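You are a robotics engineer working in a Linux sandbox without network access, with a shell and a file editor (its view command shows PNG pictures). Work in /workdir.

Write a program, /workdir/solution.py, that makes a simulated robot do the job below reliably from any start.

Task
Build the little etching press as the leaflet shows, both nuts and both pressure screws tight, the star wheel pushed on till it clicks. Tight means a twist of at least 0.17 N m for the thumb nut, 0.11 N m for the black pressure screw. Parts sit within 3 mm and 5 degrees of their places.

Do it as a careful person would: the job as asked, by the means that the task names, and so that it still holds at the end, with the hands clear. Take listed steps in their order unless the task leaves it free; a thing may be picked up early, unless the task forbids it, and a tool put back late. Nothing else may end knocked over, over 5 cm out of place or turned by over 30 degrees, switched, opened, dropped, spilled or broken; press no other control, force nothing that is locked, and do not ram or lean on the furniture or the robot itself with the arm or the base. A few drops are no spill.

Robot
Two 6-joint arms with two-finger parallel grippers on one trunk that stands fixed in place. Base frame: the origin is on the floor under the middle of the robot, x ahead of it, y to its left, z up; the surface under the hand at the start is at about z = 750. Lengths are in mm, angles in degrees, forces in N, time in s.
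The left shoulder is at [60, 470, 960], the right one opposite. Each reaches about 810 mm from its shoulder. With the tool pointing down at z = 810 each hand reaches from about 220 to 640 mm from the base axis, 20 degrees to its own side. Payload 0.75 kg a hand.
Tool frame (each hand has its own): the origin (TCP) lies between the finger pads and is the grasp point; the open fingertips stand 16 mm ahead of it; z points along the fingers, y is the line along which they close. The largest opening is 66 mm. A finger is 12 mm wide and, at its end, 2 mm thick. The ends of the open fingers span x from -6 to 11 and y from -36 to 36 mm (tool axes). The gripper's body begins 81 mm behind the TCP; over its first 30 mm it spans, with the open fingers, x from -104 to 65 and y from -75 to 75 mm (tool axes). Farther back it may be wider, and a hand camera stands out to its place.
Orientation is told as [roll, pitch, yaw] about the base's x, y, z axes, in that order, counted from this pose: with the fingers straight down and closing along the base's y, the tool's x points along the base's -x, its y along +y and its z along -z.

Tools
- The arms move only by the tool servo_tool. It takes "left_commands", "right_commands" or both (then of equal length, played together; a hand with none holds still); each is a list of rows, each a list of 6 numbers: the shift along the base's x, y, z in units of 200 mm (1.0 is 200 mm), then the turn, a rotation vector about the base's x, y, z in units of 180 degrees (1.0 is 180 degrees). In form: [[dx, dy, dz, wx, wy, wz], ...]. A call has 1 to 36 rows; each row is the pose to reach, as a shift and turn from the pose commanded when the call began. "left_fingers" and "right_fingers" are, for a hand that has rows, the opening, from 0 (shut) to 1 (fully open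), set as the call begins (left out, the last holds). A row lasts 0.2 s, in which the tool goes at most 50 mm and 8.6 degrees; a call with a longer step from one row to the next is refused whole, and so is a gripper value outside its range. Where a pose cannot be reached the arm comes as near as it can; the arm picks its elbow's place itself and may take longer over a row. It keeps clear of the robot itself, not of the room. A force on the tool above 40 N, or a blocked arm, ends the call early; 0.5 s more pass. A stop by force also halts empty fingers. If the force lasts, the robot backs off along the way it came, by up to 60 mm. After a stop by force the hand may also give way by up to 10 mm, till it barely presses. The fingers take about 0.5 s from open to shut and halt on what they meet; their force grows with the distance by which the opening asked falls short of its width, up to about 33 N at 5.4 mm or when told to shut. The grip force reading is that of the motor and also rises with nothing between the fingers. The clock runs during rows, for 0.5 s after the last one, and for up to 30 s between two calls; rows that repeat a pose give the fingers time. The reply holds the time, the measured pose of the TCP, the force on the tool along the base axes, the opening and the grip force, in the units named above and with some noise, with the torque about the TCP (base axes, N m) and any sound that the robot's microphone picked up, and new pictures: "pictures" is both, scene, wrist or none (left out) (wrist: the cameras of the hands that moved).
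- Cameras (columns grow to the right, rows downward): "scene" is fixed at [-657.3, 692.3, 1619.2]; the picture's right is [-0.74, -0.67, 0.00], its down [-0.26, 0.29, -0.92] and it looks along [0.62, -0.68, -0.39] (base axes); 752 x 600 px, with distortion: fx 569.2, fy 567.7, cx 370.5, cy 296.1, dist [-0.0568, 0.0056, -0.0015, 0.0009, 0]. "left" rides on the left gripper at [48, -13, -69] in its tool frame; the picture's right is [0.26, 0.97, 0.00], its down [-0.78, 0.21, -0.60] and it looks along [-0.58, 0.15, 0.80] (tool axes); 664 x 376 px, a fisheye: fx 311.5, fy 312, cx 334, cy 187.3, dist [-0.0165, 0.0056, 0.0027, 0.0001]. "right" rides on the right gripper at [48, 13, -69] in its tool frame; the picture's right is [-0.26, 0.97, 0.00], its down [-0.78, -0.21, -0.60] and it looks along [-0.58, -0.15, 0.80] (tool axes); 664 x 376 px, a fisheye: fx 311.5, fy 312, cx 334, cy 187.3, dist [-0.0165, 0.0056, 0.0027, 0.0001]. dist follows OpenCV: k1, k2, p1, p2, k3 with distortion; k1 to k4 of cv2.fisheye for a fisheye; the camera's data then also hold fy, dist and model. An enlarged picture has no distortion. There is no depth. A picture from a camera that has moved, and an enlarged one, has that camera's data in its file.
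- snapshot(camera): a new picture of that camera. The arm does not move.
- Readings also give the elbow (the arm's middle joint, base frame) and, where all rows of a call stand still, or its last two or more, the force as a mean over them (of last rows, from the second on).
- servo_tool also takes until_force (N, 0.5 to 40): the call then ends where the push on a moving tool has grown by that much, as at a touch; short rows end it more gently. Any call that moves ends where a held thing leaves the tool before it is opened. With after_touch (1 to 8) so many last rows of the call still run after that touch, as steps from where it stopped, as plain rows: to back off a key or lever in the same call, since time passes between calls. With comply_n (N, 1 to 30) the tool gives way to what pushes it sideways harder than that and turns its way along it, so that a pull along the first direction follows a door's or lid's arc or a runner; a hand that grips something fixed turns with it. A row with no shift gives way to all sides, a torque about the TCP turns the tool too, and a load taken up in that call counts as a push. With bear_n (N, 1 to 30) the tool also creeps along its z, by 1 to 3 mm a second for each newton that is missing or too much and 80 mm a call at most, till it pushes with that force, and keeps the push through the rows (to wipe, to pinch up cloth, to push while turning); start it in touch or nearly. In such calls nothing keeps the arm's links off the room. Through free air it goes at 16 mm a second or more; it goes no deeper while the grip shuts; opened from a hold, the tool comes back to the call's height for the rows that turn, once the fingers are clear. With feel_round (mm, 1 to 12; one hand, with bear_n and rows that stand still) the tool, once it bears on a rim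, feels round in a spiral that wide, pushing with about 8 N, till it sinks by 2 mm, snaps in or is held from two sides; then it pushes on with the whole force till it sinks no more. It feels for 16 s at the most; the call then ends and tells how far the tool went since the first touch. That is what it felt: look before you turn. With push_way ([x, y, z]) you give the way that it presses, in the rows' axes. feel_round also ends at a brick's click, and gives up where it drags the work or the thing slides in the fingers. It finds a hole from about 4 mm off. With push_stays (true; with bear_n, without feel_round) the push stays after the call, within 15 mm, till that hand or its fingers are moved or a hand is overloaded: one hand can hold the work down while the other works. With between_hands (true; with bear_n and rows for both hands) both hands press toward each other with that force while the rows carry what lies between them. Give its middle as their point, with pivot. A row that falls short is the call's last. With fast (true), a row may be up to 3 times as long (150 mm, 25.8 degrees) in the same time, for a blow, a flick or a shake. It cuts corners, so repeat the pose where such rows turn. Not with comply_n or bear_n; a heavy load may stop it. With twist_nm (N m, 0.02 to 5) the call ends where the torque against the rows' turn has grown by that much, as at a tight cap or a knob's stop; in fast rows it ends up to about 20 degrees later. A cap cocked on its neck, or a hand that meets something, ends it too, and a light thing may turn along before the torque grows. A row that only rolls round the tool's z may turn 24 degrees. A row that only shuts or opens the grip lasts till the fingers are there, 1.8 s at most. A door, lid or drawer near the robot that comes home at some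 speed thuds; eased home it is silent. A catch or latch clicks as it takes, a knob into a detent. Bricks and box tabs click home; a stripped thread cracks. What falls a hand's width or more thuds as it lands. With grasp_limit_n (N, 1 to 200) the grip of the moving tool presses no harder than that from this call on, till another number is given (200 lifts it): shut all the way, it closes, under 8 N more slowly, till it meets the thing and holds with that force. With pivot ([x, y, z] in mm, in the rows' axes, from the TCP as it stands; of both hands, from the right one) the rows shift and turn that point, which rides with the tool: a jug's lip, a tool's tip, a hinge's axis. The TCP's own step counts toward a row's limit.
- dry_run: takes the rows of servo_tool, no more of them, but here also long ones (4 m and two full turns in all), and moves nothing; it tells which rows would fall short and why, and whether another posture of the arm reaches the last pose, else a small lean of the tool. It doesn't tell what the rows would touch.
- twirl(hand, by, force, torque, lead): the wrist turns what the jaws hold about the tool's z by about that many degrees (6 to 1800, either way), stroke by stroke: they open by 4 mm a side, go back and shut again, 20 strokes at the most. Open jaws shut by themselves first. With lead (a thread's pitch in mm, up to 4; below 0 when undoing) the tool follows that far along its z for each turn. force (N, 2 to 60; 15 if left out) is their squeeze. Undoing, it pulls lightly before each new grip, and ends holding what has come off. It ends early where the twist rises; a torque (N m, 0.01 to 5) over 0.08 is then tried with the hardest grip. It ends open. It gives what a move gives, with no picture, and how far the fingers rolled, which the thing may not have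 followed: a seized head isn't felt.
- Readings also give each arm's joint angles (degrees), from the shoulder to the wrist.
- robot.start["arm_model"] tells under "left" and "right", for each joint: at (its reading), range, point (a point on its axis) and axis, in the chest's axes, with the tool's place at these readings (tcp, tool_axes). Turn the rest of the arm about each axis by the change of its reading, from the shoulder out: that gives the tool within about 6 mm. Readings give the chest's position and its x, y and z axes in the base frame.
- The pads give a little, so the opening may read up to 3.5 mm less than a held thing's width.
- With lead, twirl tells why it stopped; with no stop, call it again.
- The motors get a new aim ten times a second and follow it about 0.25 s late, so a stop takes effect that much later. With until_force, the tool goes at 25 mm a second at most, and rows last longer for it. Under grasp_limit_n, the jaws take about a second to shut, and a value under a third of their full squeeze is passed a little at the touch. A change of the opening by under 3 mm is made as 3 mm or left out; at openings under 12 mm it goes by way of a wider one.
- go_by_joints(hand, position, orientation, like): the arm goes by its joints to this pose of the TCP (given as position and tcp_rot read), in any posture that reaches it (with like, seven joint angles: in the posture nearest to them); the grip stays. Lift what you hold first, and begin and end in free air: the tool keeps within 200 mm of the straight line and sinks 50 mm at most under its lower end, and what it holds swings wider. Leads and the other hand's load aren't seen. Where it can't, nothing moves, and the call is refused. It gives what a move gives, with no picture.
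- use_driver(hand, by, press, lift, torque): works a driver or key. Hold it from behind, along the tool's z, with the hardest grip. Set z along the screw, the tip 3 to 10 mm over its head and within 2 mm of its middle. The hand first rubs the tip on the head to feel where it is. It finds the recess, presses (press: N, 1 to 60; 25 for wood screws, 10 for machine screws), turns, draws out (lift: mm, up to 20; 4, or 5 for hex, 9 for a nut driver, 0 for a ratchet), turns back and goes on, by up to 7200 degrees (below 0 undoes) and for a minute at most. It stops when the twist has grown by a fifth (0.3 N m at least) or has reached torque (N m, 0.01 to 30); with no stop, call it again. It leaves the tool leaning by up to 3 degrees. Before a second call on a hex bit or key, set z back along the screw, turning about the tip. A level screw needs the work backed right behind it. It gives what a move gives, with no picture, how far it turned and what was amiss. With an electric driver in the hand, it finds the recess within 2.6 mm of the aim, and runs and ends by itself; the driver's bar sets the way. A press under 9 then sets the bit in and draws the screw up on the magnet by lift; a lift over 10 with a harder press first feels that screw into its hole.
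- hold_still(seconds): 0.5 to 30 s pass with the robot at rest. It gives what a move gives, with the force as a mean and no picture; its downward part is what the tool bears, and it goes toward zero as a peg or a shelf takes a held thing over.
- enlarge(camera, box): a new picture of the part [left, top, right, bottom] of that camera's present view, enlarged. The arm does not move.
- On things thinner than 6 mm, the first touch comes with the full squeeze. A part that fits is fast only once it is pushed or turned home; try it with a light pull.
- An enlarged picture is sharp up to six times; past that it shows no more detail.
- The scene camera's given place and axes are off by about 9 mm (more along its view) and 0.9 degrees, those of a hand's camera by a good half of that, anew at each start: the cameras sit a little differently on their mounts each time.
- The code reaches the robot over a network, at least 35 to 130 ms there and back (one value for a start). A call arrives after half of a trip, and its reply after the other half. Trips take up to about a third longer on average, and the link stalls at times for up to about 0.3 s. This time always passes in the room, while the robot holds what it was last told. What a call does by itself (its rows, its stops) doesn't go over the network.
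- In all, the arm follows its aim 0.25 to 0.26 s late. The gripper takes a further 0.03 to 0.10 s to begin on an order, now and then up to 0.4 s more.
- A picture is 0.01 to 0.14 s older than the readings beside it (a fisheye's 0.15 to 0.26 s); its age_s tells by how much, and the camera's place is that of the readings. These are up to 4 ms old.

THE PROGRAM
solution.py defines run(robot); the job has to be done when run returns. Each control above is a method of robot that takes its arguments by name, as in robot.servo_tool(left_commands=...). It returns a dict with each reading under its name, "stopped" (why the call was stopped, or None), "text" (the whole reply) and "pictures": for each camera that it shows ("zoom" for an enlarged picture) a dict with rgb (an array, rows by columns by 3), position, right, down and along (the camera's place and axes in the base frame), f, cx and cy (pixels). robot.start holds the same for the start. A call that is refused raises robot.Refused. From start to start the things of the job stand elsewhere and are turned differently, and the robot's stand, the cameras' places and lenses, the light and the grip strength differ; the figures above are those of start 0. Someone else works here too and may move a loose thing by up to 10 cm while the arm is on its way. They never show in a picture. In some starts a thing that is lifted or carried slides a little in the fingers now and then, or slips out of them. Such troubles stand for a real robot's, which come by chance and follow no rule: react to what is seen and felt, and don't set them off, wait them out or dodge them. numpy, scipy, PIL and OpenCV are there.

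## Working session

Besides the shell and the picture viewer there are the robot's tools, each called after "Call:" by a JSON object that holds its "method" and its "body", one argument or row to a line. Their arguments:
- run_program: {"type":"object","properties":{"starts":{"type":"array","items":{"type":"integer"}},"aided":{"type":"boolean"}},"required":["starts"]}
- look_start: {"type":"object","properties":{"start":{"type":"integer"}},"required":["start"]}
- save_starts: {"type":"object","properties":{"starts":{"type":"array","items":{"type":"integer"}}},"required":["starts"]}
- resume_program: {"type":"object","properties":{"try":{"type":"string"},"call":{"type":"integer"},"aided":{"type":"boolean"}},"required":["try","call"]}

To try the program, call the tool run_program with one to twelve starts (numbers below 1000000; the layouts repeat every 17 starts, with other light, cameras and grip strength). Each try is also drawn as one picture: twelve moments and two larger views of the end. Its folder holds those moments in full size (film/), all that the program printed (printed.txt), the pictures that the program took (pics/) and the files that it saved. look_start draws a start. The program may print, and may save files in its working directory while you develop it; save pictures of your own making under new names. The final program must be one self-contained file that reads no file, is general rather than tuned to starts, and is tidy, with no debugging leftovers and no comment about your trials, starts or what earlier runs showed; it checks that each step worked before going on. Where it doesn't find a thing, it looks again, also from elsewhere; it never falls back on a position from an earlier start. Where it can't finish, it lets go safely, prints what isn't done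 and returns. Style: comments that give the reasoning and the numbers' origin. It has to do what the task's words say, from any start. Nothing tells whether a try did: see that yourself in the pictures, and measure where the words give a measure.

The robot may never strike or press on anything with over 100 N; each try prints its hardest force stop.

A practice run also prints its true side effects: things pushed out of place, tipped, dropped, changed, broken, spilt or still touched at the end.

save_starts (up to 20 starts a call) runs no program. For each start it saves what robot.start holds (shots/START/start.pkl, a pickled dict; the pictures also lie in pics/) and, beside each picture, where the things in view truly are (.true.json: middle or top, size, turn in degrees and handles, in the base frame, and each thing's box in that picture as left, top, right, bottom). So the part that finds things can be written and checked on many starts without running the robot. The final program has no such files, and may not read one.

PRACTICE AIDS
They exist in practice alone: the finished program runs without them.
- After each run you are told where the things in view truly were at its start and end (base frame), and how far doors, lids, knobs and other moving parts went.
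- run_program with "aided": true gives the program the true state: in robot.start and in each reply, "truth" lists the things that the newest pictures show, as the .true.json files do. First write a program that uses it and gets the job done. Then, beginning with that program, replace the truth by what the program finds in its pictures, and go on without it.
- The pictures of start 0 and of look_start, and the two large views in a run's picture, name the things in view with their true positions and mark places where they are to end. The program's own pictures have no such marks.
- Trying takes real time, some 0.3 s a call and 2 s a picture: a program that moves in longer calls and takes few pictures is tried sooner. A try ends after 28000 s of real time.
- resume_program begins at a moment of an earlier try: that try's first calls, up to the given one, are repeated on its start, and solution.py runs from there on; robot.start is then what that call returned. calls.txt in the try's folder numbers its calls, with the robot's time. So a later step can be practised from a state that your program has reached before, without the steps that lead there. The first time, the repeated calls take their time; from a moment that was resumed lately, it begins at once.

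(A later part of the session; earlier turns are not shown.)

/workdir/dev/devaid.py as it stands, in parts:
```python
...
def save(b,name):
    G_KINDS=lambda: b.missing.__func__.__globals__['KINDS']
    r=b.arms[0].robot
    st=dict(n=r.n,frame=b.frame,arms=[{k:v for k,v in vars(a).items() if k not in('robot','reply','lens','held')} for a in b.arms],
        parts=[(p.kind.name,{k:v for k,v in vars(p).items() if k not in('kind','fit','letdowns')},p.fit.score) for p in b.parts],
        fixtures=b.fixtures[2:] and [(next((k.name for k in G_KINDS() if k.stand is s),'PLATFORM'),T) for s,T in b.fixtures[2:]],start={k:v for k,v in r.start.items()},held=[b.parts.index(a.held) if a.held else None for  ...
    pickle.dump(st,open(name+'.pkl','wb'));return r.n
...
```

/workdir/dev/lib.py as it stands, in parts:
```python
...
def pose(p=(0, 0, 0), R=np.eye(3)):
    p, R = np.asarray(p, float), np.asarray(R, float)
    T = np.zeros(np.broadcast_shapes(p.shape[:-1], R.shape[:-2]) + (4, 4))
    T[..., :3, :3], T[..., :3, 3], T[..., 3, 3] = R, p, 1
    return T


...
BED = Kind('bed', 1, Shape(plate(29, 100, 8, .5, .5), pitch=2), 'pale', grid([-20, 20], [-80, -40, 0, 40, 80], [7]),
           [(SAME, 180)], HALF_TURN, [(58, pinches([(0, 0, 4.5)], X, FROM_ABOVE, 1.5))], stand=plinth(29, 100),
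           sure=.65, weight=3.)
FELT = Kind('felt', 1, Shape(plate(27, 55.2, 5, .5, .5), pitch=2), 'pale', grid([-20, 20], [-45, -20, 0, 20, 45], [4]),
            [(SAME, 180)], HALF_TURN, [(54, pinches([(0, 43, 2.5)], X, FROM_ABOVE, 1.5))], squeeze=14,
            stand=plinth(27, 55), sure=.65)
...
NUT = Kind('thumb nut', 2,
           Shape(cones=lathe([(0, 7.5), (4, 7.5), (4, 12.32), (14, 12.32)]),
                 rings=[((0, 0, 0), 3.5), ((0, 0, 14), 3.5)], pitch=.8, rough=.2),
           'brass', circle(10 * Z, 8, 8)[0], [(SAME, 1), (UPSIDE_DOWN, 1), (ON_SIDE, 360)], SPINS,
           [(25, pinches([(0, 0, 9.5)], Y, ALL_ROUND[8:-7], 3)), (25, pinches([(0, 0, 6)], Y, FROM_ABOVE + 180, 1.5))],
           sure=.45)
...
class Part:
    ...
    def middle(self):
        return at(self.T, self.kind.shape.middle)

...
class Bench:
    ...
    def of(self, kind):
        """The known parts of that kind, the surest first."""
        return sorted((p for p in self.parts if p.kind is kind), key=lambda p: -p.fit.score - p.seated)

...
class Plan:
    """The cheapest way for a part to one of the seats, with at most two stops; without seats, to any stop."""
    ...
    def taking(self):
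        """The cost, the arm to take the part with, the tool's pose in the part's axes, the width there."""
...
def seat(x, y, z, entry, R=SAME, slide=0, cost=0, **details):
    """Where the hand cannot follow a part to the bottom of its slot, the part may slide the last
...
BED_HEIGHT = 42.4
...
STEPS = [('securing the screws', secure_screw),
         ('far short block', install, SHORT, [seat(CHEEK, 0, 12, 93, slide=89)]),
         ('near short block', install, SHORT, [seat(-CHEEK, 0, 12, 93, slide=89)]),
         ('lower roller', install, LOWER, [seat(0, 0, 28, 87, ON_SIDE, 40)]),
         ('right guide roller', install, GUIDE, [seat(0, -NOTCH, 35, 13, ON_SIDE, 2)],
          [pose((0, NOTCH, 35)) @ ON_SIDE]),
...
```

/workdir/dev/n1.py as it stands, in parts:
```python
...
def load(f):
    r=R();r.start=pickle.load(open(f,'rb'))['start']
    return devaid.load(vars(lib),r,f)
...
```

Call:
{"method": "run_program", "body": {
  "starts": [261,262,263,264,265,266,269,271,272,273,276,277]
}}

```text
start 261: the program ran to its end; ended at 2379 s after 1309 calls; force stops 0; side effects: none; picture: runs/069_start261/film.png
truly, at the start (base frame, mm): short bearing block middle [392.0, 25.0, 766.0], turned 6.0 degrees; tall bearing block middle [298.0, -453.0, 773.0], turned 166.0 degrees; guide roller middle [380.0, 190.0, 775.0], turned -90.0 degrees; short bearing block middle [258.0, 254.0, 766.0], turned -108.0 degrees; tall bearing block middle [244.0, -510.0, 773.0], turned -144.0 degrees; guide roller middle [380.0, 255.0, 775.0], turned -90.0 degrees; lower roller middle [385.0, 100.0, 782.0], turned -90.0 degrees; long-shafted roller middle [385.0, -300.0, 782.0], turned -90.0 degrees; little press bed middle [510.0, 180.0, 773.0],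 turned -90.0 degrees; felt pad middle [285.0, -100.0, 772.0], turned -90.0 degrees; crosshead middle [400.0, -395.0, 773.0], turned -90.0 degrees; thumb nut middle [309.0, -367.0, 767.0], turned -70.0 degrees; thumb nut middle [360.0, -174.0, 767.0], turned 144.0 degrees; black pressure screw middle [381.0, -225.0, 774.0], turned -99.0 degrees; black pressure screw middle [532.0, -493.0, 774.0], turned -54.0 degrees; little star wheel middle [515.0, -271.0, 778.0], turned 87.0 degrees
truly, at the end (base frame, mm): short bearing block middle [495.0, -101.0, 782.0], turned 90.0 degrees; tall bearing block middle [494.0, -101.0, 852.0], turned 90.0 degrees; guide roller middle [456.0, -173.0, 799.0], turned 90.0 degrees; short bearing block middle [417.0, -100.0, 782.0], turned -90.0 degrees; tall bearing block middle [416.0, -100.0, 852.0], turned 89.0 degrees; guide roller middle [455.0, -28.0, 799.0], turned 90.0 degrees; lower roller middle [456.0, -100.0, 792.0], turned -90.0 degrees; long-shafted roller middle [446.0, -100.0, 835.0], turned -90.0 degrees; little press bed middle [454.0, -100.0, 811.0], turned -91.0 degrees; felt pad middle [456.0, -99.0, 818.0], turned 90.0 degrees; crosshead middle [455.0, -100.0, 873.0], turned -90.0 degrees; thumb nut middle [417.0, -79.0, 884.0], turned -87.0 degrees; thumb nut middle [494.0, -121.0, 884.0], turned 125.0 degrees; black pressure screw middle [416.0, -100.0, 891.0], turned -5.0 degrees; black pressure screw middle [494.0, -100.0, 891.0], turned -165.0 degrees; little star wheel middle [388.0, -100.0, 835.0], turned -90.0 degrees
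The press is built.

start 262: the program ran to its end; ended at 2518 s after 1386 calls; force stops 0; side effects: none; picture: runs/069_start262/film.png
truly, at the start (base frame, mm): short bearing block middle [351.0, 79.0, 766.0], turned 121.0 degrees; tall bearing block middle [328.0, -115.0, 773.0], turned 153.0 degrees; guide roller middle [380.0, 290.0, 775.0], turned -90.0 degrees; short bearing block middle [452.0, 241.0, 766.0], turned -20.0 degrees; tall bearing block middle [413.0, -409.0, 773.0], turned -33.0 degrees; guide roller middle [380.0, 355.0, 775.0], turned -90.0 degrees; lower roller middle [385.0, 200.0, 782.0], turned -90.0 degrees; long-shafted roller middle [384.0, -200.0, 782.0], turned -90.0 degrees; little press bed middle [510.0, 280.0, 773.0], turned -90.0 degrees; felt pad middle [285.0, 0.0, 772.0], turned -90.0 degrees; crosshead middle [400.0, -295.0, 773.0], turned -90.0 degrees; thumb nut middle [522.0, -430.0, 759.0], turned 13.0 degrees; thumb nut middle [326.0, -365.0, 767.0], turned 139.0 degrees; black pressure screw middle [229.0, -479.0, 764.0], turned 84.0 degrees; black pressure screw middle [486.0, -349.0, 774.0], turned -50.0 degrees; little star wheel middle [512.0, -245.0, 778.0], turned -90.0 degrees
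truly, at the end (base frame, mm): short bearing block middle [418.0, 1.0, 782.0], turned 90.0 degrees; tall bearing block middle [419.0, 1.0, 852.0], turned -90.0 degrees; guide roller middle [458.0, -72.0, 799.0], turned -90.0 degrees; tall bearing block middle [497.0, 1.0, 852.0], turned -90.0 degrees; guide roller middle [458.0, 72.0, 799.0], turned -90.0 degrees; lower roller middle [457.0, 1.0, 792.0], turned 90.0 degrees; long-shafted roller middle [449.0, 1.0, 835.0], turned -90.0 degrees; little press bed middle [456.0, 0.0, 811.0], turned 90.0 degrees; felt pad middle [457.0, 1.0, 818.0], turned -90.0 degrees; crosshead middle [457.0, 0.0, 873.0], turned 90.0 degrees; thumb nut middle [497.0, -20.0, 884.0], turned 147.0 degrees; thumb nut middle [419.0, 22.0, 884.0], turned -11.0 degrees; black pressure screw middle [418.0, 0.0, 891.0], turned 17.0 degrees; black pressure screw middle [496.0, 0.0, 891.0], turned 172.0 degrees; little star wheel middle [390.0, 1.0, 835.0], turned -91.0 degrees; blue t-shirt middle [442.0, 791.0, 760.0], its own corners (two of the hem, then the upper outer ends) [[242.0, 942.0, 752.0], [265.0, 630.0, 752.0], [555.0, 579.0, 754.0], [539.0, 964.0, 751.0]], the middle of its top edge [550.0, 791.0, 752.0], 56% lying open
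The press is built.

start 263: the program ran to its end; ended at 2517 s after 1396 calls; force stops 0; side effects: none; picture: runs/069_start263/film.png
truly, at the start (base frame, mm): short bearing block middle [405.0, 246.0, 766.0], turned 46.0 degrees; tall bearing block middle [257.0, -260.0, 773.0], turned -129.0 degrees; guide roller middle [380.0, 390.0, 775.0], turned -90.0 degrees; short bearing block middle [284.0, 451.0, 766.0], turned 25.0 degrees; tall bearing block middle [412.0, -258.0, 773.0], turned -35.0 degrees; guide roller middle [380.0, 455.0, 775.0], turned -90.0 degrees; lower roller middle [385.0, 300.0, 782.0], turned -90.0 degrees; long-shafted roller middle [384.0, -100.0, 782.0], turned -90.0 degrees; little press bed middle [510.0, 380.0, 773.0], turned -90.0 degrees; felt pad middle [285.0, 100.0, 772.0], turned -90.0 degrees; crosshead middle [400.0, -195.0, 773.0], turned -90.0 degrees; thumb nut middle [330.0, 3.0, 767.0], turned 143.0 degrees; thumb nut middle [246.0, -75.0, 767.0], turned -72.0 degrees; black pressure screw middle [286.0, -185.0, 774.0], turned -176.0 degrees; black pressure screw middle [499.0, -257.0, 774.0], turned -179.0 degrees; little star wheel middle [512.0, -145.0, 778.0], turned -90.0 degrees
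truly, at the end (base frame, mm): short bearing block middle [417.0, 99.0, 782.0], turned -90.0 degrees; guide roller middle [457.0, 171.0, 799.0], turned -90.0 degrees; short bearing block middle [495.0, 99.0, 782.0], turned 90.0 degrees; tall bearing block middle [418.0, 99.0, 852.0], turned -90.0 degrees; guide roller middle [455.0, 27.0, 799.0], turned 90.0 degrees; lower roller middle [455.0, 99.0, 792.0], turned -90.0 degrees; long-shafted roller middle [446.0, 99.0, 835.0], turned -90.0 degrees; little press bed middle [455.0, 99.0, 811.0], turned 88.0 degrees; felt pad middle [455.0, 99.0, 818.0], turned 90.0 degrees; crosshead middle [456.0, 100.0, 873.0], turned -90.0 degrees; thumb nut middle [417.0, 120.0, 884.0], turned 122.0 degrees; thumb nut middle [495.0, 78.0, 884.0], turned -77.0 degrees; black pressure screw middle [495.0, 100.0, 891.0], turned 177.0 degrees; black pressure screw middle [417.0, 100.0, 891.0], turned -175.0 degrees; little star wheel middle [388.0, 100.0, 835.0], turned -90.0 degrees
The press is built.

start 264: the program ran to its end; ended at 2563 s after 1336 calls; force stops 0; side effects: none; picture: runs/069_start264/film.png
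truly, at the start (base frame, mm): short bearing block middle [414.0, 277.0, 766.0], turned 147.0 degrees; tall bearing block middle [327.0, 32.0, 773.0], turned -133.0 degrees; guide roller middle [430.0, 440.0, 775.0], turned -90.0 degrees; short bearing block middle [468.0, 542.0, 766.0], turned -141.0 degrees; tall bearing block middle [287.0, 232.0, 772.0], turned -179.0 degrees; guide roller middle [430.0, 505.0, 775.0], turned -90.0 degrees; lower roller middle [435.0, 350.0, 782.0], turned -90.0 degrees; long-shafted roller middle [434.0, -50.0, 782.0], turned -90.0 degrees; little press bed middle [560.0, 430.0, 773.0], turned -90.0 degrees; felt pad middle [335.0, 150.0, 772.0], turned -90.0 degrees; crosshead middle [450.0, -145.0, 773.0], turned -90.0 degrees; thumb nut middle [385.0, 48.0, 767.0], turned -178.0 degrees; thumb nut middle [329.0, -282.0, 762.0], turned 178.0 degrees; black pressure screw middle [315.0, -155.0, 774.0], turned -71.0 degrees; black pressure screw middle [710.0, -212.0, 760.0], turned -72.0 degrees; little star wheel middle [562.0, -95.0, 778.0], turned -90.0 degrees
truly, at the end (base frame, mm): short bearing block middle [469.0, 149.0, 782.0], turned -90.0 degrees; tall bearing block middle [469.0, 149.0, 852.0], turned 90.0 degrees; guide roller middle [508.0, 77.0, 799.0], turned 90.0 degrees; lower roller middle [509.0, 149.0, 792.0], turned -90.0 degrees; long-shafted roller middle [498.0, 150.0, 835.0], turned -90.0 degrees; little press bed middle [507.0, 148.0, 811.0], turned 90.0 degrees; felt pad middle [508.0, 149.0, 818.0], turned 90.0 degrees; crosshead middle [507.0, 149.0, 873.0], turned -90.0 degrees; thumb nut middle [546.0, 128.0, 884.0], turned -25.0 degrees; thumb nut middle [468.0, 170.0, 884.0], turned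 -61.0 degrees; black pressure screw middle [546.0, 149.0, 891.0], turned -100.0 degrees; black pressure screw middle [468.0, 149.0, 891.0], turned -137.0 degrees; little star wheel middle [440.0, 150.0, 835.0], turned -95.0 degrees
The press is built.

start 265: the program ran to its end; ended at 2474 s after 1313 calls; force stops 0; side effects: none; picture: runs/069_start265/film.png
truly, at the start (base frame, mm): short bearing block middle [349.0, 241.0, 766.0], turned 136.0 degrees; tall bearing block middle [289.0, -69.0, 773.0], turned -107.0 degrees; guide roller middle [430.0, 440.0, 775.0], turned -90.0 degrees; short bearing block middle [343.0, 445.0, 766.0], turned -84.0 degrees; tall bearing block middle [483.0, -288.0, 759.0], turned -42.0 degrees; guide roller middle [430.0, 505.0, 775.0], turned -90.0 degrees; lower roller middle [435.0, 350.0, 782.0], turned -90.0 degrees; long-shafted roller middle [434.0, -50.0, 782.0], turned -90.0 degrees; little press bed middle [560.0, 430.0, 773.0], turned -90.0 degrees; felt pad middle [335.0, 150.0, 772.0], turned -90.0 degrees; crosshead middle [450.0, -145.0, 773.0], turned -90.0 degrees; thumb nut middle [394.0, -244.0, 767.0], turned -174.0 degrees; thumb nut middle [345.0, -171.0, 767.0], turned -115.0 degrees; black pressure screw middle [349.0, 37.0, 774.0], turned 141.0 degrees; black pressure screw middle [533.0, -80.0, 774.0], turned -103.0 degrees; little star wheel middle [600.0, -241.0, 778.0], turned 175.0 degrees
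truly, at the end (base frame, mm): short bearing block middle [469.0, 148.0, 782.0], turned -90.0 degrees; guide roller middle [507.0, 76.0, 799.0], turned 90.0 degrees; short bearing block middle [547.0, 148.0, 782.0], turned -90.0 degrees; tall bearing block middle [469.0, 148.0, 852.0], turned 90.0 degrees; guide roller middle [510.0, 220.0, 799.0], turned -90.0 degrees; lower roller middle [508.0, 148.0, 792.0], turned 90.0 degrees; long-shafted roller middle [499.0, 148.0, 835.0], turned -90.0 degrees; little press bed middle [508.0, 146.0, 811.0], turned -90.0 degrees; felt pad middle [508.0, 147.0, 818.0], turned 90.0 degrees; crosshead middle [508.0, 148.0, 873.0], turned 90.0 degrees; thumb nut middle [469.0, 169.0, 884.0], turned 124.0 degrees; thumb nut middle [547.0, 127.0, 884.0], turned -86.0 degrees; black pressure screw middle [547.0, 148.0, 891.0], turned -163.0 degrees; black pressure screw middle [469.0, 148.0, 891.0], turned 166.0 degrees; little star wheel middle [441.0, 148.0, 835.0], turned -90.0 degrees
The press is built.

start 266: the program ran to its end; ended at 2377 s after 1411 calls; force stops 0; side effects: none; picture: runs/069_start266/film.png
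truly, at the start (base frame, mm): short bearing block middle [338.0, 270.0, 766.0], turned -14.0 degrees; tall bearing block middle [313.0, 11.0, 773.0], turned 149.0 degrees; guide roller middle [380.0, 440.0, 775.0], turned -90.0 degrees; short bearing block middle [274.0, 496.0, 766.0], turned 4.0 degrees; tall bearing block middle [254.0, -38.0, 773.0], turned 74.0 degrees; guide roller middle [380.0, 505.0, 775.0], turned -90.0 degrees; lower roller middle [385.0, 350.0, 782.0], turned -90.0 degrees; long-shafted roller middle [384.0, -50.0, 782.0], turned -90.0 degrees; little press bed middle [510.0, 430.0, 773.0], turned -90.0 degrees; felt pad middle [285.0, 150.0, 772.0], turned -90.0 degrees; crosshead middle [400.0, -145.0, 773.0], turned -90.0 degrees; thumb nut middle [312.0, -289.0, 757.0], turned 78.0 degrees; thumb nut middle [398.0, -283.0, 757.0], turned 173.0 degrees; black pressure screw middle [439.0, -292.0, 764.0], turned -88.0 degrees; black pressure screw middle [485.0, -207.0, 775.0], turned 79.0 degrees; little star wheel middle [512.0, -95.0, 778.0], turned -90.0 degrees
truly, at the end (base frame, mm): short bearing block middle [496.0, 148.0, 782.0], turned -90.0 degrees; tall bearing block middle [496.0, 148.0, 852.0], turned 90.0 degrees; tall bearing block middle [418.0, 149.0, 852.0], turned -90.0 degrees; guide roller middle [458.0, 220.0, 799.0], turned -90.0 degrees; lower roller middle [459.0, 148.0, 792.0], turned -90.0 degrees; long-shafted roller middle [447.0, 149.0, 835.0], turned -91.0 degrees; little press bed middle [456.0, 148.0, 811.0], turned -91.0 degrees; felt pad middle [457.0, 148.0, 818.0], turned 90.0 degrees; crosshead middle [457.0, 148.0, 873.0], turned -90.0 degrees; thumb nut middle [418.0, 170.0, 884.0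], turned 0.0 degrees; thumb nut middle [496.0, 127.0, 884.0], turned 115.0 degrees; black pressure screw middle [496.0, 148.0, 891.0], turned -75.0 degrees; black pressure screw middle [418.0, 148.0, 891.0], turned 156.0 degrees; little star wheel middle [388.0, 149.0, 835.0], turned 89.0 degrees
The press is built.

start 269: the program ran to its end; ended at 2526 s after 1414 calls; force stops 0; side effects: none; picture: runs/069_start269/film.png
truly, at the start (base frame, mm): short bearing block middle [401.0, 184.0, 766.0], turned -138.0 degrees; tall bearing block middle [342.0, -93.0, 773.0], turned -32.0 degrees; guide roller middle [380.0, 340.0, 775.0], turned -90.0 degrees; short bearing block middle [242.0, 389.0, 766.0], turned 124.0 degrees; tall bearing block middle [505.0, -380.0, 763.0], turned -178.0 degrees; guide roller middle [380.0, 405.0, 775.0], turned -90.0 degrees; lower roller middle [385.0, 250.0, 782.0], turned -90.0 degrees; long-shafted roller middle [384.0, -150.0, 782.0], turned -90.0 degrees; little press bed middle [510.0, 330.0, 773.0], turned -90.0 degrees; felt pad middle [285.0, 50.0, 772.0], turned -90.0 degrees; crosshead middle [400.0, -245.0, 773.0], turned -90.0 degrees; thumb nut middle [321.0, -360.0, 767.0], turned 102.0 degrees; thumb nut middle [316.0, -270.0, 767.0], turned -114.0 degrees; black pressure screw middle [401.0, -494.0, 764.0], turned -89.0 degrees; black pressure screw middle [548.0, -322.0, 774.0], turned -115.0 degrees; little star wheel middle [580.0, -234.0, 776.0], turned -92.0 degrees
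truly, at the end (base frame, mm): short bearing block middle [496.0, 50.0, 782.0], turned 90.0 degrees; tall bearing block middle [496.0, 50.0, 852.0], turned -90.0 degrees; tall bearing block middle [418.0, 50.0, 852.0], turned 90.0 degrees; guide roller middle [457.0, 121.0, 799.0], turned -90.0 degrees; lower roller middle [456.0, 50.0, 792.0], turned 90.0 degrees; long-shafted roller middle [447.0, 50.0, 835.0], turned -90.0 degrees; little press bed middle [456.0, 50.0, 811.0], turned -91.0 degrees; felt pad middle [457.0, 50.0, 818.0], turned -90.0 degrees; crosshead middle [456.0, 50.0, 873.0], turned -89.0 degrees; thumb nut middle [496.0, 29.0, 884.0], turned -167.0 degrees; thumb nut middle [418.0, 71.0, 884.0], turned 9.0 degrees; black pressure screw middle [495.0, 50.0, 891.0], turned -76.0 degrees; black pressure screw middle [417.0, 49.0, 891.0], turned -165.0 degrees; little star wheel middle [388.0, 50.0, 835.0], turned -90.0 degrees; blue t-shirt middle [442.0, 841.0, 760.0], its own corners (two of the hem, then the upper outer ends) [[242.0, 992.0, 752.0], [265.0, 680.0, 752.0], [555.0, 629.0, 754.0], [539.0, 1014.0, 751.0]], the middle of its top edge [550.0, 841.0, 752.0], 56% lying open
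The press is built.

start 271: the program ran to its end; ended at 2706 s after 1704 calls; force stops 0; side effects: none; picture: runs/069_start271/film.png
truly, at the start (base frame, mm): short bearing block middle [346.0, 129.0, 766.0], turned 123.0 degrees; tall bearing block middle [428.0, -400.0, 773.0], turned -147.0 degrees; guide roller middle [480.0, 290.0, 775.0], turned -90.0 degrees; short bearing block middle [361.0, 351.0, 766.0], turned -114.0 degrees; tall bearing block middle [347.0, -415.0, 772.0], turned 87.0 degrees; guide roller middle [480.0, 355.0, 775.0], turned -90.0 degrees; lower roller middle [485.0, 200.0, 782.0], turned -90.0 degrees; long-shafted roller middle [485.0, -200.0, 782.0], turned -90.0 degrees; little press bed middle [610.0, 280.0, 773.0], turned -90.0 degrees; felt pad middle [385.0, 0.0, 772.0], turned -90.0 degrees; crosshead middle [500.0, -295.0, 773.0], turned -90.0 degrees; thumb nut middle [374.0, -272.0, 767.0], turned -117.0 degrees; thumb nut middle [613.0, -430.0, 759.0], turned 102.0 degrees; black pressure screw middle [345.0, -316.0, 774.0], turned 83.0 degrees; black pressure screw middle [576.0, -362.0, 774.0], turned 32.0 degrees; little star wheel middle [666.0, -335.0, 778.0], turned 89.0 degrees
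truly, at the end (base frame, mm): short bearing block middle [597.0, -1.0, 782.0], turned 89.0 degrees; tall bearing block middle [598.0, -1.0, 852.0], turned 89.0 degrees; guide roller middle [556.0, -73.0, 799.0], turned -91.0 degrees; short bearing block middle [519.0, 0.0, 782.0], turned 89.0 degrees; tall bearing block middle [520.0, 0.0, 852.0], turned -91.0 degrees; guide roller middle [559.0, 71.0, 799.0], turned -91.0 degrees; lower roller middle [557.0, 0.0, 792.0], turned 89.0 degrees; long-shafted roller middle [550.0, 0.0, 835.0], turned -91.0 degrees; little press bed middle [558.0, 0.0, 811.0], turned -90.0 degrees; felt pad middle [559.0, 0.0, 818.0], turned -92.0 degrees; crosshead middle [557.0, -1.0, 873.0], turned -91.0 degrees; thumb nut middle [520.0, 21.0, 884.0], turned -84.0 degrees; thumb nut middle [597.0, -22.0, 884.0], turned -138.0 degrees; black pressure screw middle [596.0, -2.0, 891.0], turned -153.0 degrees; black pressure screw middle [518.0, -1.0, 891.0], turned 170.0 degrees; little star wheel middle [491.0, 1.0, 835.0], turned -91.0 degrees
The press is built.

start 272: the program ran to its end; ended at 2642 s after 1533 calls; force stops 1, the hardest at 40 N; side effects: none; picture: runs/069_start272/film.png
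truly, at the start (base frame, mm): short bearing block middle [449.0, 49.0, 766.0], turned -59.0 degrees; tall bearing block middle [352.0, 3.0, 773.0], turned 55.0 degrees; guide roller middle [480.0, 190.0, 775.0], turned -90.0 degrees; short bearing block middle [378.0, 246.0, 766.0], turned 168.0 degrees; tall bearing block middle [437.0, -532.0, 763.0], turned 170.0 degrees; guide roller middle [480.0, 255.0, 775.0], turned -90.0 degrees; lower roller middle [485.0, 100.0, 782.0], turned -90.0 degrees; long-shafted roller middle [485.0, -300.0, 782.0], turned -90.0 degrees; little press bed middle [610.0, 180.0, 773.0], turned -90.0 degrees; felt pad middle [385.0, -100.0, 772.0], turned -90.0 degrees; crosshead middle [500.0, -395.0, 773.0], turned -90.0 degrees; thumb nut middle [363.0, -420.0, 767.0], turned 47.0 degrees; thumb nut middle [365.0, -319.0, 767.0], turned 104.0 degrees; black pressure screw middle [417.0, -415.0, 774.0], turned 58.0 degrees; black pressure screw middle [594.0, -508.0, 774.0], turned 44.0 degrees; little star wheel middle [612.0, -345.0, 778.0], turned -90.0 degrees
truly, at the end (base frame, mm): tall bearing block middle [518.0, -99.0, 852.0], turned 90.0 degrees; guide roller middle [555.0, -27.0, 799.0], turned -90.0 degrees; short bearing block middle [517.0, -99.0, 782.0], turned -90.0 degrees; guide roller middle [555.0, -171.0, 799.0], turned -90.0 degrees; lower roller middle [555.0, -99.0, 792.0], turned 90.0 degrees; long-shafted roller middle [548.0, -99.0, 835.0], turned -90.0 degrees; little press bed middle [556.0, -99.0, 811.0], turned -90.0 degrees; felt pad middle [556.0, -99.0, 818.0], turned -90.0 degrees; crosshead middle [556.0, -100.0, 873.0], turned 90.0 degrees; thumb nut middle [595.0, -120.0, 884.0],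 turned -136.0 degrees; thumb nut middle [518.0, -78.0, 884.0], turned 165.0 degrees; black pressure screw middle [595.0, -100.0, 891.0], turned 169.0 degrees; black pressure screw middle [517.0, -100.0, 891.0], turned 172.0 degrees; little star wheel middle [489.0, -99.0, 835.0], turned 86.0 degrees; blue t-shirt middle [542.0, 691.0, 760.0], its own corners (two of the hem, then the upper outer ends) [[342.0, 842.0, 752.0], [365.0, 530.0, 752.0], [654.0, 479.0, 754.0], [639.0, 864.0, 751.0]], the middle of its top edge [650.0, 692.0, 752.0], 56% lying open
The press is built.

start 273: the program ran to its end; ended at 2545 s after 1316 calls; force stops 0; side effects: none; picture: runs/069_start273/film.png
truly, at the start (base frame, mm): short bearing block middle [370.0, 195.0, 766.0], turned -117.0 degrees; tall bearing block middle [418.0, -37.0, 773.0], turned -103.0 degrees; guide roller middle [480.0, 340.0, 775.0], turned -90.0 degrees; short bearing block middle [549.0, 464.0, 766.0], turned -176.0 degrees; tall bearing block middle [404.0, -283.0, 773.0], turned -76.0 degrees; guide roller middle [480.0, 405.0, 775.0], turned -90.0 degrees; lower roller middle [485.0, 250.0, 782.0], turned -90.0 degrees; long-shafted roller middle [484.0, -150.0, 782.0], turned -90.0 degrees; little press bed middle [610.0, 330.0, 773.0], turned -90.0 degrees; felt pad middle [385.0, 50.0, 772.0], turned -90.0 degrees; crosshead middle [500.0, -245.0, 773.0], turned -90.0 degrees; thumb nut middle [442.0, 46.0, 767.0], turned 15.0 degrees; thumb nut middle [353.0, -42.0, 767.0], turned -89.0 degrees; black pressure screw middle [383.0, -128.0, 774.0], turned -119.0 degrees; black pressure screw middle [670.0, -284.0, 774.0], turned 73.0 degrees; little star wheel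 middle [612.0, -195.0, 778.0], turned -90.0 degrees
truly, at the end (base frame, mm): tall bearing block middle [595.0, 49.0, 852.0], turned 91.0 degrees; guide roller middle [556.0, -23.0, 799.0], turned 90.0 degrees; short bearing block middle [517.0, 49.0, 782.0], turned -90.0 degrees; tall bearing block middle [517.0, 49.0, 852.0], turned 90.0 degrees; guide roller middle [556.0, 121.0, 799.0], turned -90.0 degrees; lower roller middle [556.0, 49.0, 792.0], turned 90.0 degrees; long-shafted roller middle [546.0, 49.0, 835.0], turned -90.0 degrees; little press bed middle [556.0, 48.0, 811.0], turned -90.0 degrees; felt pad middle [556.0, 49.0, 818.0], turned -90.0 degrees; crosshead middle [555.0, 50.0, 873.0], turned -90.0 degrees; thumb nut middle [446.0, 41.0, 767.0], turned 14.0 degrees; thumb nut middle [595.0, 28.0, 884.0], turned -40.0 degrees; black pressure screw middle [381.0, -128.0, 774.0], turned 152.0 degrees; black pressure screw middle [475.0, -325.0, 788.0], turned -45.0 degrees; little star wheel middle [612.0, -195.0, 778.0], turned -90.0 degrees
Stopped, as the thumb nut is not in place. Not done: near thumb nut, look at bed and felt, far pressure screw, near pressure screw, star wheel, last look at bed and felt

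start 276: the program ran to its end; ended at 2258 s after 1234 calls; force stops 0; side effects: none; picture: runs/069_start276/film.png
truly, at the start (base frame, mm): short bearing block middle [316.0, -9.0, 766.0], turned 178.0 degrees; tall bearing block middle [307.0, -431.0, 773.0], turned 56.0 degrees; guide roller middle [430.0, 140.0, 775.0], turned -90.0 degrees; short bearing block middle [418.0, 288.0, 756.0], turned 82.0 degrees; tall bearing block middle [404.0, -174.0, 773.0], turned 118.0 degrees; guide roller middle [430.0, 205.0, 775.0], turned -90.0 degrees; lower roller middle [435.0, 50.0, 782.0], turned -90.0 degrees; long-shafted roller middle [434.0, -350.0, 782.0], turned -90.0 degrees; little press bed middle [560.0, 130.0, 773.0], turned -90.0 degrees; felt pad middle [335.0, -150.0, 772.0], turned -90.0 degrees; crosshead middle [450.0, -445.0, 773.0], turned -90.0 degrees; thumb nut middle [383.0, -278.0, 767.0], turned 75.0 degrees; thumb nut middle [306.0, -507.0, 767.0], turned -109.0 degrees; black pressure screw middle [277.0, -574.0, 764.0], turned -144.0 degrees; black pressure screw middle [482.0, -561.0, 766.0], turned -158.0 degrees; little star wheel middle [562.0, -395.0, 778.0], turned -90.0 degrees
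truly, at the end (base frame, mm): tall bearing block middle [545.0, -150.0, 852.0], turned -90.0 degrees; guide roller middle [506.0, -222.0, 799.0], turned 90.0 degrees; short bearing block middle [467.0, -150.0, 782.0], turned -90.0 degrees; tall bearing block middle [467.0, -150.0, 852.0], turned -90.0 degrees; guide roller middle [505.0, -78.0, 799.0], turned 90.0 degrees; lower roller middle [506.0, -150.0, 792.0], turned -90.0 degrees; long-shafted roller middle [497.0, -150.0, 835.0], turned -90.0 degrees; little press bed middle [505.0, -150.0, 811.0], turned 90.0 degrees; felt pad middle [506.0, -150.0, 818.0], turned -90.0 degrees; crosshead middle [505.0, -150.0, 873.0], turned -90.0 degrees; thumb nut middle [545.0, -171.0, 884.0], turned 88.0 degrees; thumb nut middle [467.0, -129.0, 884.0], turned -126.0 degrees; black pressure screw middle [466.0, -150.0, 891.0], turned -75.0 degrees; black pressure screw middle [544.0, -150.0, 891.0], turned -165.0 degrees; little star wheel middle [439.0, -150.0, 835.0], turned -90.0 degrees; blue t-shirt middle [492.0, 641.0, 760.0], its own corners (two of the hem, then the upper outer ends) [[292.0, 791.0, 752.0], [315.0, 480.0, 752.0], [605.0, 429.0, 754.0], [589.0, 814.0, 751.0]], the middle of its top edge [600.0, 641.0, 752.0], 56% lying open
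The press is built.

start 277: the program ran to its end; ended at 2884 s after 1788 calls; force stops 0; side effects: none; picture: runs/069_start277/film.png
truly, at the start (base frame, mm): short bearing block middle [343.0, 143.0, 766.0], turned -9.0 degrees; tall bearing block middle [366.0, -443.0, 759.0], turned 39.0 degrees; guide roller middle [480.0, 290.0, 775.0], turned -90.0 degrees; short bearing block middle [371.0, 341.0, 766.0], turned -78.0 degrees; tall bearing block middle [469.0, -155.0, 773.0], turned 23.0 degrees; guide roller middle [480.0, 355.0, 775.0], turned -90.0 degrees; lower roller middle [485.0, 200.0, 782.0], turned -90.0 degrees; long-shafted roller middle [485.0, -200.0, 782.0], turned -90.0 degrees; little press bed middle [610.0, 280.0, 773.0], turned -90.0 degrees; felt pad middle [385.0, 0.0, 772.0], turned -90.0 degrees; crosshead middle [500.0, -295.0, 773.0], turned -90.0 degrees; thumb nut middle [458.0, -397.0, 767.0], turned 167.0 degrees; thumb nut middle [441.0, -110.0, 767.0], turned 156.0 degrees; black pressure screw middle [626.0, -423.0, 774.0], turned -124.0 degrees; black pressure screw middle [576.0, -150.0, 774.0], turned -91.0 degrees; little star wheel middle [632.0, -332.0, 778.0], turned -178.0 degrees
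truly, at the end (base frame, mm): tall bearing block middle [599.0, -1.0, 852.0], turned 90.0 degrees; guide roller middle [560.0, 71.0, 799.0], turned -90.0 degrees; short bearing block middle [520.0, -1.0, 782.0], turned -90.0 degrees; tall bearing block middle [521.0, 0.0, 852.0], turned 90.0 degrees; guide roller middle [560.0, -73.0, 799.0], turned -90.0 degrees; lower roller middle [559.0, -1.0, 792.0], turned -90.0 degrees; long-shafted roller middle [551.0, 0.0, 835.0], turned -90.0 degrees; little press bed middle [559.0, 0.0, 811.0], turned -90.0 degrees; felt pad middle [560.0, -1.0, 818.0], turned -91.0 degrees; crosshead middle [559.0, -1.0, 873.0], turned -90.0 degrees; thumb nut middle [598.0, -22.0, 884.0], turned 104.0 degrees; thumb nut middle [520.0, 21.0, 884.0], turned -113.0 degrees; black pressure screw middle [598.0, -1.0, 891.0], turned -162.0 degrees; black pressure screw middle [520.0, -1.0, 891.0], turned -177.0 degrees; little star wheel middle [492.0, 0.0, 835.0], turned -90.0 degrees; blue t-shirt middle [542.0, 791.0, 760.0], its own corners (two of the hem, then the upper outer ends) [[342.0, 942.0, 752.0], [365.0, 630.0, 752.0], [654.0, 579.0, 754.0], [639.0, 964.0, 751.0]], the middle of its top edge [650.0, 792.0, 752.0], 56% lying open
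The press is built.
```

```bash
cd /workdir; cat runs/069_start273/printed.txt; tail -260 runs/069_start273/calls.txt | awk '{printf "%s:%s ", $1, substr($4,1,4)} END{print ""}'; ls runs/069_start273/pics | sed 's/_.*//' | sort -n | tail -70 | tr '\n' ' '; grep -n "stop" runs/069_start272/calls.txt | head
```

```text
Stopped, as the thumb nut is not in place. Not done: near thumb nut, look at bed and felt, far pressure screw, near pressure screw, star wheel, last look at bed and felt
1057:serv 1058:serv 1059:serv 1060:serv 1061:serv 1062:serv 1063:serv 1064:serv 1065:serv 1066:enla 1067:serv 1068:serv 1069:serv 1070:serv 1071:serv 1072:enla 1073:serv 1074:serv 1075:serv 1076:serv 1077:serv 1078:enla 1079:serv 1080:serv 1081:serv 1082:serv 1083:serv 1084:serv 1085:serv 1086:enla 1087:serv 1088:serv 1089:serv 1090:serv 1091:serv 1092:serv 1093:enla 1094:serv 1095:serv 1096:serv 1097:serv 1098:serv 1099:serv 1100:enla 1101:snap 1102:enla 1103:serv 1104:serv 1105:serv 1106:serv 1107:serv 1108:serv 1109:enla 1110:serv 1111:serv 1112:serv 1113:serv 1114:serv 1115:serv 1116:serv 1117:serv 1118:serv 1119:enla 1120:serv 1121:serv 1122:serv 1123:serv 1124:serv 1125:serv 1126:serv 1127:serv 1128:serv 1129:serv 1130:enla 1131:serv 1132:serv 1133:serv 1134:serv 1135:serv 1136:serv 1137:enla 1138:serv 1139:serv 1140:serv 1141:serv 1142:serv 1143:serv 1144:serv 1145:serv 1146:serv 1147:serv 1148:serv 1149:serv 1150:enla 1151:serv 1152:serv 1153:serv 1154:serv 1155:serv 1156:serv 1157:enla 1158:snap 1159:enla 1160:serv 1161:serv 1162:serv 1163:serv 1164:serv 1165:serv 1166:enla 1167:serv 1168:serv 1169:serv 1170:serv 1171:serv 1172:enla 1173:serv 1174:serv 1175:serv 1176:serv 1177:serv 1178:serv 1179:serv 1180:enla 1181:serv 1182:serv 1183:serv 1184:serv 1185:serv 1186:serv 1187:serv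 1188:enla 1189:serv 1190:serv 1191:serv 1192:serv 1193:serv 1194:serv 1195:serv 1196:enla 1197:serv 1198:serv 1199:serv 1200:serv 1201:serv 1202:enla 1203:snap 1204:enla 1205:serv 1206:serv 1207:serv 1208:serv 1209:serv 1210:serv 1211:serv 1212:serv 1213:enla 1214:serv 1215:serv 1216:serv 1217:serv 1218:serv 1219:serv 1220:serv 1221:serv 1222:enla 1223:serv 1224:serv 1225:serv 1226:serv 1227:serv 1228:serv 1229:enla 1230:serv 1231:serv 1232:snap 1233:dry_ 1234:serv 1235:go_b 1236:serv 1237:snap 1238:enla 1239:dry_ 1240:serv 1241:snap 1242:enla 1243:enla 1244:dry_ 1245:serv 1246:snap 1247:enla 1248:dry_ 1249:serv 1250:snap 1251:enla 1252:dry_ 1253:serv 1254:snap 1255:enla 1256:go_b 1257:dry_ 1258:serv 1259:snap 1260:enla 1261:dry_ 1262:serv 1263:snap 1264:enla 1265:dry_ 1266:serv 1267:snap 1268:enla 1269:dry_ 1270:serv 1271:snap 1272:enla 1273:dry_ 1274:serv 1275:snap 1276:enla 1277:dry_ 1278:serv 1279:snap 1280:enla 1281:dry_ 1282:serv 1283:snap 1284:enla 1285:dry_ 1286:serv 1287:snap 1288:enla 1289:enla 1290:dry_ 1291:serv 1292:snap 1293:enla 1294:dry_ 1295:serv 1296:snap 1297:enla 1298:dry_ 1299:serv 1300:snap 1301:enla 1302:dry_ 1303:serv 1304:snap 1305:enla 1306:dry_ 1307:serv 1308:snap 1309:enla 1310:go_b 1311:dry_ 1312:serv 1313:snap 1314:enla 1315:dry_ 1316:serv 
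1317 1317 1318 1318 1321 1321 1322 1322 1325 1325 1326 1326 1330 1330 1331 1331 1335 1335 1336 1336 1339 1339 1340 1340 1343 1343 1344 1344 1347 1347 1348 1348 1351 1351 1352 1352 1355 1355 1356 1356 1359 1359 1360 1360 1361 1361 1365 1365 1366 1366 1369 1369 1370 1370 1373 1373 1374 1374 1377 1377 1378 1378 1381 1381 1382 1382 1386 1386 1387 1387 
```

View /workdir/runs/069_start273/film.png

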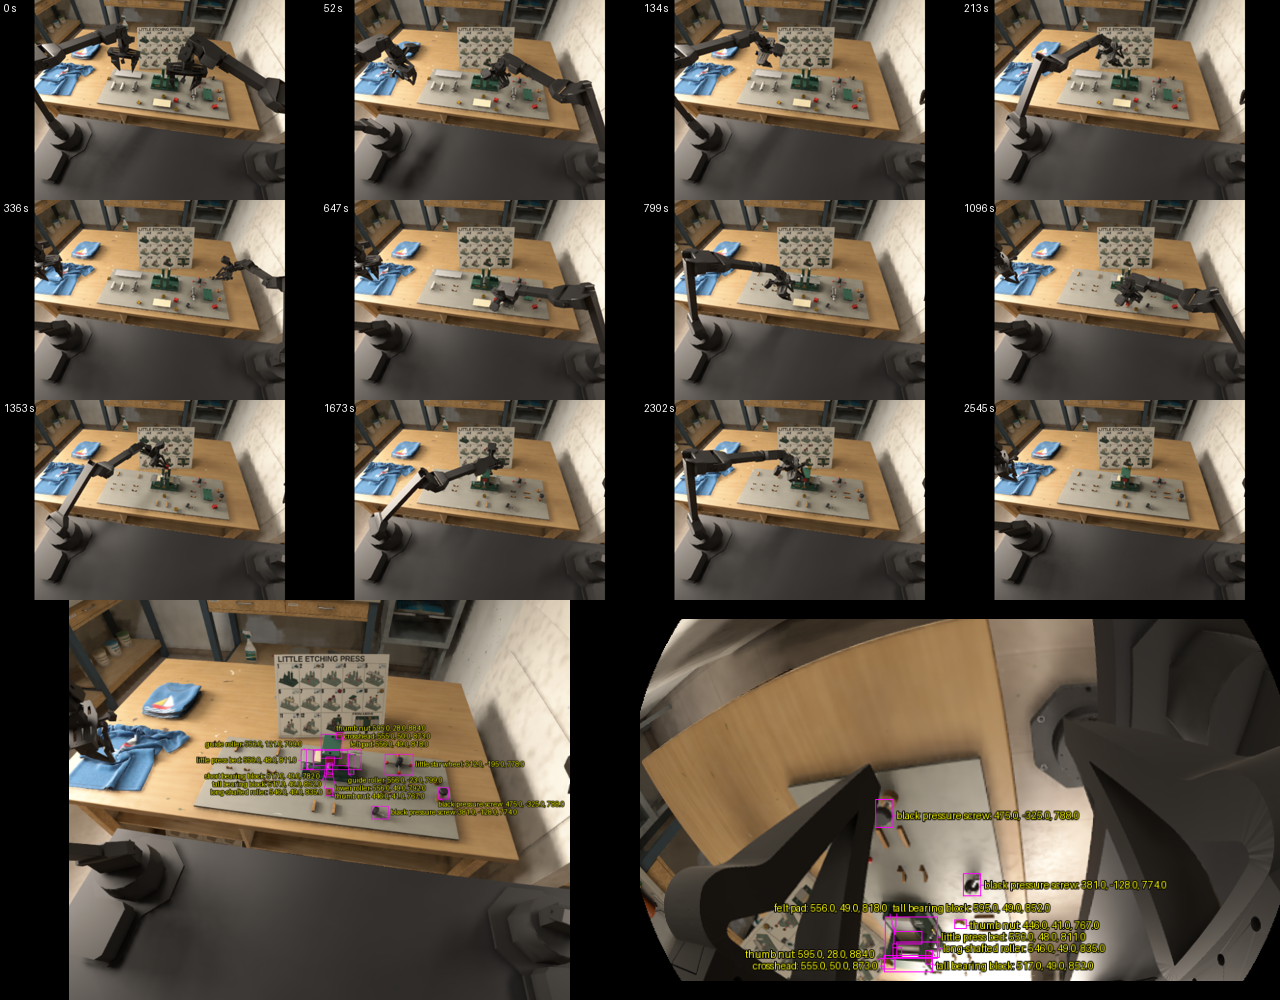

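```bash
cd /workdir/dev; python build.py lib; cat ../src/85_threads.py | sed -n 1,140p; cat > n5.py <<'E'
from n1 import *
b=load('/workdir/runs/065_start239/s4.pkl')
def jobs():
    for s in STEPS:
        if s[1] is install: yield s[0],s[2],s[3],(s[4] if len(s)>4 else ())
        elif s[1] is lay_bed: yield 'bed',BED,[seat(0, 0, BED_HEIGHT, 84)],()
        elif s[1] is lay_felt: yield 'felt',FELT,[seat(0, 0, BED_HEIGHT + 9.5, 75, slide=4, within=(9, 8))],()
        elif s[1] is fasten: yield s[0],s[2],[s[3]],()
for name,kind,seats,_ in list(jobs())[3:12]:
    p=min([p for p in b.of(kind) if not p.seated],key=lambda p:p.middle()[0])
    if kind.raised: b.fixtures.append((kind.stand,p.T))
    p.seated=True;p.untouched=False;p.T=seats[0].home
    if kind is NUT: p.T=pose(-6.5*Z)@p.T
part=[p for p in b.of(NUT) if not p.seated][0];print(part.T)
T0=part.T
for d in ((0,0,0),(4,-5,0),(4,-5,-1),(5,-5,-1),(7,-5,-1)):
    part.T=pose(d)@T0
    for cr in (0,1):
        b.cramped={NUT} if cr else set()
        P=Plan(b,part,[STEPS[13][3]]);c,arm,g,w=P.taking();print(d,cr,c)
E
PYTHONPATH=.:$PYTHONPATH python n5.py 2>&1 | cut -c1-200; tail -12 notes.txt | cut -c1-200
```

```text
# ---------------------------------------------------------------------------------------------
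# Nuts and screws. The arms seldom reach far enough to stand upright over them, so the hand leans
# and swings round the thread's axis, in strokes as long as its joints allow.
# ---------------------------------------------------------------------------------------------
def longest_stroke(bench, part, shuffle):
    """The arm, and the tool poses of its clockwise stroke in the part's axes, 4 degrees apart. After a
    failure, `shuffle` lets another of the good ones win."""
    site, width, options = bench.site(part), part.kind.widths[0], []
    for arm in bench.arms:
        for grip in pinches([part.kind.rim * Z], Y, np.arange(0, 68, 7.5), 6):
            stroke = turn(Z, -np.arange(0, 720, 4)) @ grip
            tools = part.T @ stroke
            q = arm.joints(tools)
            ok = (strain(q) < 1) & np.r_[True, abs(np.diff(q, axis=0)).max(1) < 12]
            backed = arm.joints(tools @ pose(-BACK * Z))
            ok &= (strain(backed) < 1.5) & (abs(backed - q).max(1) < 50)
            for back, spare in ((0, 0), (0, 14), (BACK, 14)):
                ok[ok] = site.room(arm, tools[ok] @ pose(-back * Z), width + spare) > 0
            ends = np.flatnonzero(~np.r_[False, ok, False])
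            k = np.diff(ends).argmax()
            # A camera under the hand sees little of the press; one straight overhead cannot tell the height.
            slant = angle(at(grip, arm.mount()[:3, 3]) - part.kind.rim * Z, Z)
            sight = (1 + .3 * min(grip[2, 0], 0)) * min(1, .6 + slant / 90)
            merit = (np.diff(ends)[k] * sight - angle(grip[:3, 2], -Z) / 15) * (1 + .3 * np.sin(shuffle * len(options)))
            if np.diff(ends)[k] > 6:
                options.append((merit, arm, stroke[ends[k]:ends[k + 1] - 1]))
    note('strokes', [4 * len(o[2]) for o in options])  # DEV
    if not options:
        raise Trouble(f'no hand has room to turn the {part.kind.name}')
    return max(options, key=lambda option: option[0])[1:]


def twist(arm, tools, limit):
    """Turns through these poses, a row each. True if the twist rose by limit N m on the way."""
    try:
        arm.trace(tools, rest=0, learn=0, twist_nm=limit)
        return False
    except Trouble as trouble:
        if 'torque' not in str(trouble):
            raise
        return True


def upright(part):
    """Stands the part's estimate straight. Its head is seen best; but as long as the thread has not
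    taken, it may lean, and then only its foot is on the axis."""
    point = part.kind.rim * Z * (angle(part.T[:3, 2], Z) < 4)
    part.T = pose(at(part.T, point) - point)
    return part.T


def swing_back(arm, part, stroke):
    """Opens the fingers and takes them back to the beginning of the stroke."""
    arm.set_fingers(part.kind.widths[0] + 14)
    tools = part.T @ stroke
    i = length(tools[:, :3, :3] - arm.tool()[:3, :3]).sum(1).argmin()
    arm.trace(tools[[*range(i - 1, 0, -2), 0]], rest=4)


def screw_down(bench, arm, stroke, part, depth, tight):
    """Runs the part down to about that height, in quick strokes that stop when the twist rises. From
    there the twist grows by about 0.016 N m a degree, so two slow strokes of 22 degrees tighten it to
    0.3 N m, about where the pads slip; a third has to feel a fifth more than `tight`. Returns with the
    fingers open round it."""
    width, limits = part.kind.widths[0], []
    grasp(bench, arm, part, stroke[0], width)
    arm.held = part.grip = None
    turned, mark = 0, part.T[2, 3]
    for n in range(150):
        pressed, limit = pose(-2 * Z) @ upright(part), limits.pop(0) if limits else None
        a0 = arm.tool()  # DEV
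        if limit:
            stopped = twist(arm, pressed @ turn(Z, -np.arange(1, 23)) @ stroke[0], limit)
        else:
            stopped = twist(arm, pressed @ stroke[2::2], .12)
        note('STR', n, limit, stopped, 'went', int(length(as_step(inv(a0) @ arm.tool())[3:])), 'z', part.T[2, 3], 'off', at(arm.tool(), FINGERTIP - 6 * Z) - at(part.T, part.kind.rim * Z), 'Tz', arm.reply[arm.name + '_wrist_torque'][2], arm.width)  # DEV
        swing_back(arm, part, stroke)
        seen = locate(bench, arm, part, 2)
        if seen and n % 6 == 5:     # the strokes make the frame creep
            seen = bench.track_frame(arm) and locate(bench, arm, part, 2)
        if not seen:
            raise Trouble(f'the {part.kind.name} cannot be made out')
        height, turned = upright(part)[2, 3], turned + 4 * len(stroke)
        if stopped and height < depth + 2:
            if limit and not limits:
                return
            limits = limits if limit else [.3, .3, 1.2 * tight]
        if height < mark - .8:
            turned, mark = 0, height
        if turned > 1000 + 30 * len(stroke) and not limits:     # near three turns, and no progress
            raise Trouble(f'the {part.kind.name} does not go down its thread')
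        shut_at(arm, part.T @ stroke[0], width)
    raise Trouble(f'the {part.kind.name} does not get tight')


def take_stock(bench, arm, part):
    """After trouble on a thread: frees the hand, and looks where the frame and the part are now."""
    if length(at(arm.tool(), FINGERTIP) - part.middle()) < 40:
        let_go(arm, part.kind.widths[0] + 4)
    bench.track_frame(arm, insist=True)
    if not find_again(bench, arm, part):
        part.seated = False
        bench.lose(part)


def bushes(bench):
    """Where a screw can be stood up: in the wooden bushes that are empty."""
    return [p.T @ pose(5.1 * Z) for p in bench.of(BUSH) if not any(s.covers(p.middle())[0] for s in bench.of(SCREW))]


def fasten(bench, kind, start, depth, tight):
    """Sets a nut or screw on its thread at `start` and screws it down."""
    shelves = bushes(bench) if kind is SCREW else []
    part, arm = install(bench, kind, [start], shelves), None
    for tries in range(12):
        with suppress(Trouble):
            if arm and part.seated:
                take_stock(bench, arm, part)
                if tries % 2 == 0 and part.T[2, 3] > start.home[2, 3] - .5:     # the thread has not taken: set it anew
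                    part.seated = False
            if not part.seated:
                part = install(bench, kind, [start], shelves, part=part)
            upright(part)
            arm, stroke = longest_stroke(bench, part, tries)
            note('STROKE', arm.name, 4 * len(stroke), 'lean', angle(stroke[0][:3, 2], -Z), 't', arm.reply['t'])  # DEV
            screw_down(bench, arm, stroke, part, depth, tight)
            let_go(arm, kind.widths[0])
            bench.track_frame(arm)
            return
    raise Trouble(f'the {kind.name} is not tight')
[[   1.     0.     0.  -113.3]
 [  -0.     1.     0.    -4.7]
 [  -0.    -0.     1.    -4. ]
 [   0.     0.     0.     1. ]]
(0, 0, 0) 0 0.12228845825285273
(0, 0, 0) 1 0.12228845825285273
(4, -5, 0) 0 0.12228845825285273
(4, -5, 0) 1 0.12228845825285273
(4, -5, -1) 0 0.12228845825285273
(4, -5, -1) 1 0.12228845825285273
(5, -5, -1) 0 0.12228845825285273
(5, -5, -1) 1 0.12228845825285273
(7, -5, -1) 0 0.12228845825285273
(7, -5, -1) 1 0.12228845825285273
2| plan guide roller [-75.54 288.79   9.66] take [ 0. inf] finish [ inf 0.31] direct [inf inf] best [inf inf]
2| plan thumb nut [-113.3    -4.71    3.03] take [0.   0.14] finish [0.06 0.56] direct [0.12 1.12] best [0.12 1.12]
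2| plan thumb nut [-113.3    -4.71    3.03] take [0.   0.14] finish [0.06 0.56] direct [0.12 1.12] best [0.12 1.12]
2| plan thumb nut [-109.3    -9.71    3.03] take [0.   0.15] finish [0.06 0.56] direct [0.12 1.12] best [0.12 1.12]
3| plan thumb nut [-109.3    -9.71    3.03] take [0.   0.15] finish [0.06 0.56] direct [0.12 1.12] best [0.12 1.12]
3| plan thumb nut [-109.3    -9.71    2.03] take [0.   0.15] finish [0.06 0.56] direct [0.12 1.12] best [0.12 1.12]
3| plan thumb nut [-109.3    -9.71    2.03] take [0.   0.15] finish [0.06 0.56] direct [0.12 1.12] best [0.12 1.12]
3| plan thumb nut [-108.3    -9.71    2.03] take [0.   0.16] finish [0.06 0.56] direct [0.12 1.12] best [0.12 1.12]
3| plan thumb nut [-108.3    -9.71    2.03] take [0.   0.16] finish [0.06 0.56] direct [0.12 1.12] best [0.12 1.12]
4| plan thumb nut [-106.3    -9.71    2.03] take [0.   0.16] finish [0.06 0.56] direct [0.12 1.12] best [0.12 1.12]
4| plan thumb nut [-106.3    -9.71    2.03] take [0.   0.16] finish [0.06 0.56] direct [0.12 1.12] best [0.12 1.12]
```

```bash
cd /workdir; python - <<'E'
from PIL import Image
import glob
F=[sorted(glob.glob(f'/workdir/runs/069_start273/pics/{n}_*.png'))[0] for n in (1317,1318,1322,1381,1382,1387)]
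M=Image.new('RGB',(1500,760))
for i,f in enumerate(F):
    im=Image.open(f).convert('RGB');im.thumbnail((500,380));M.paste(im,(i%3*500,i//3*380))
M.save('/tmp/m.png')
E
```

```text
(no output)
```

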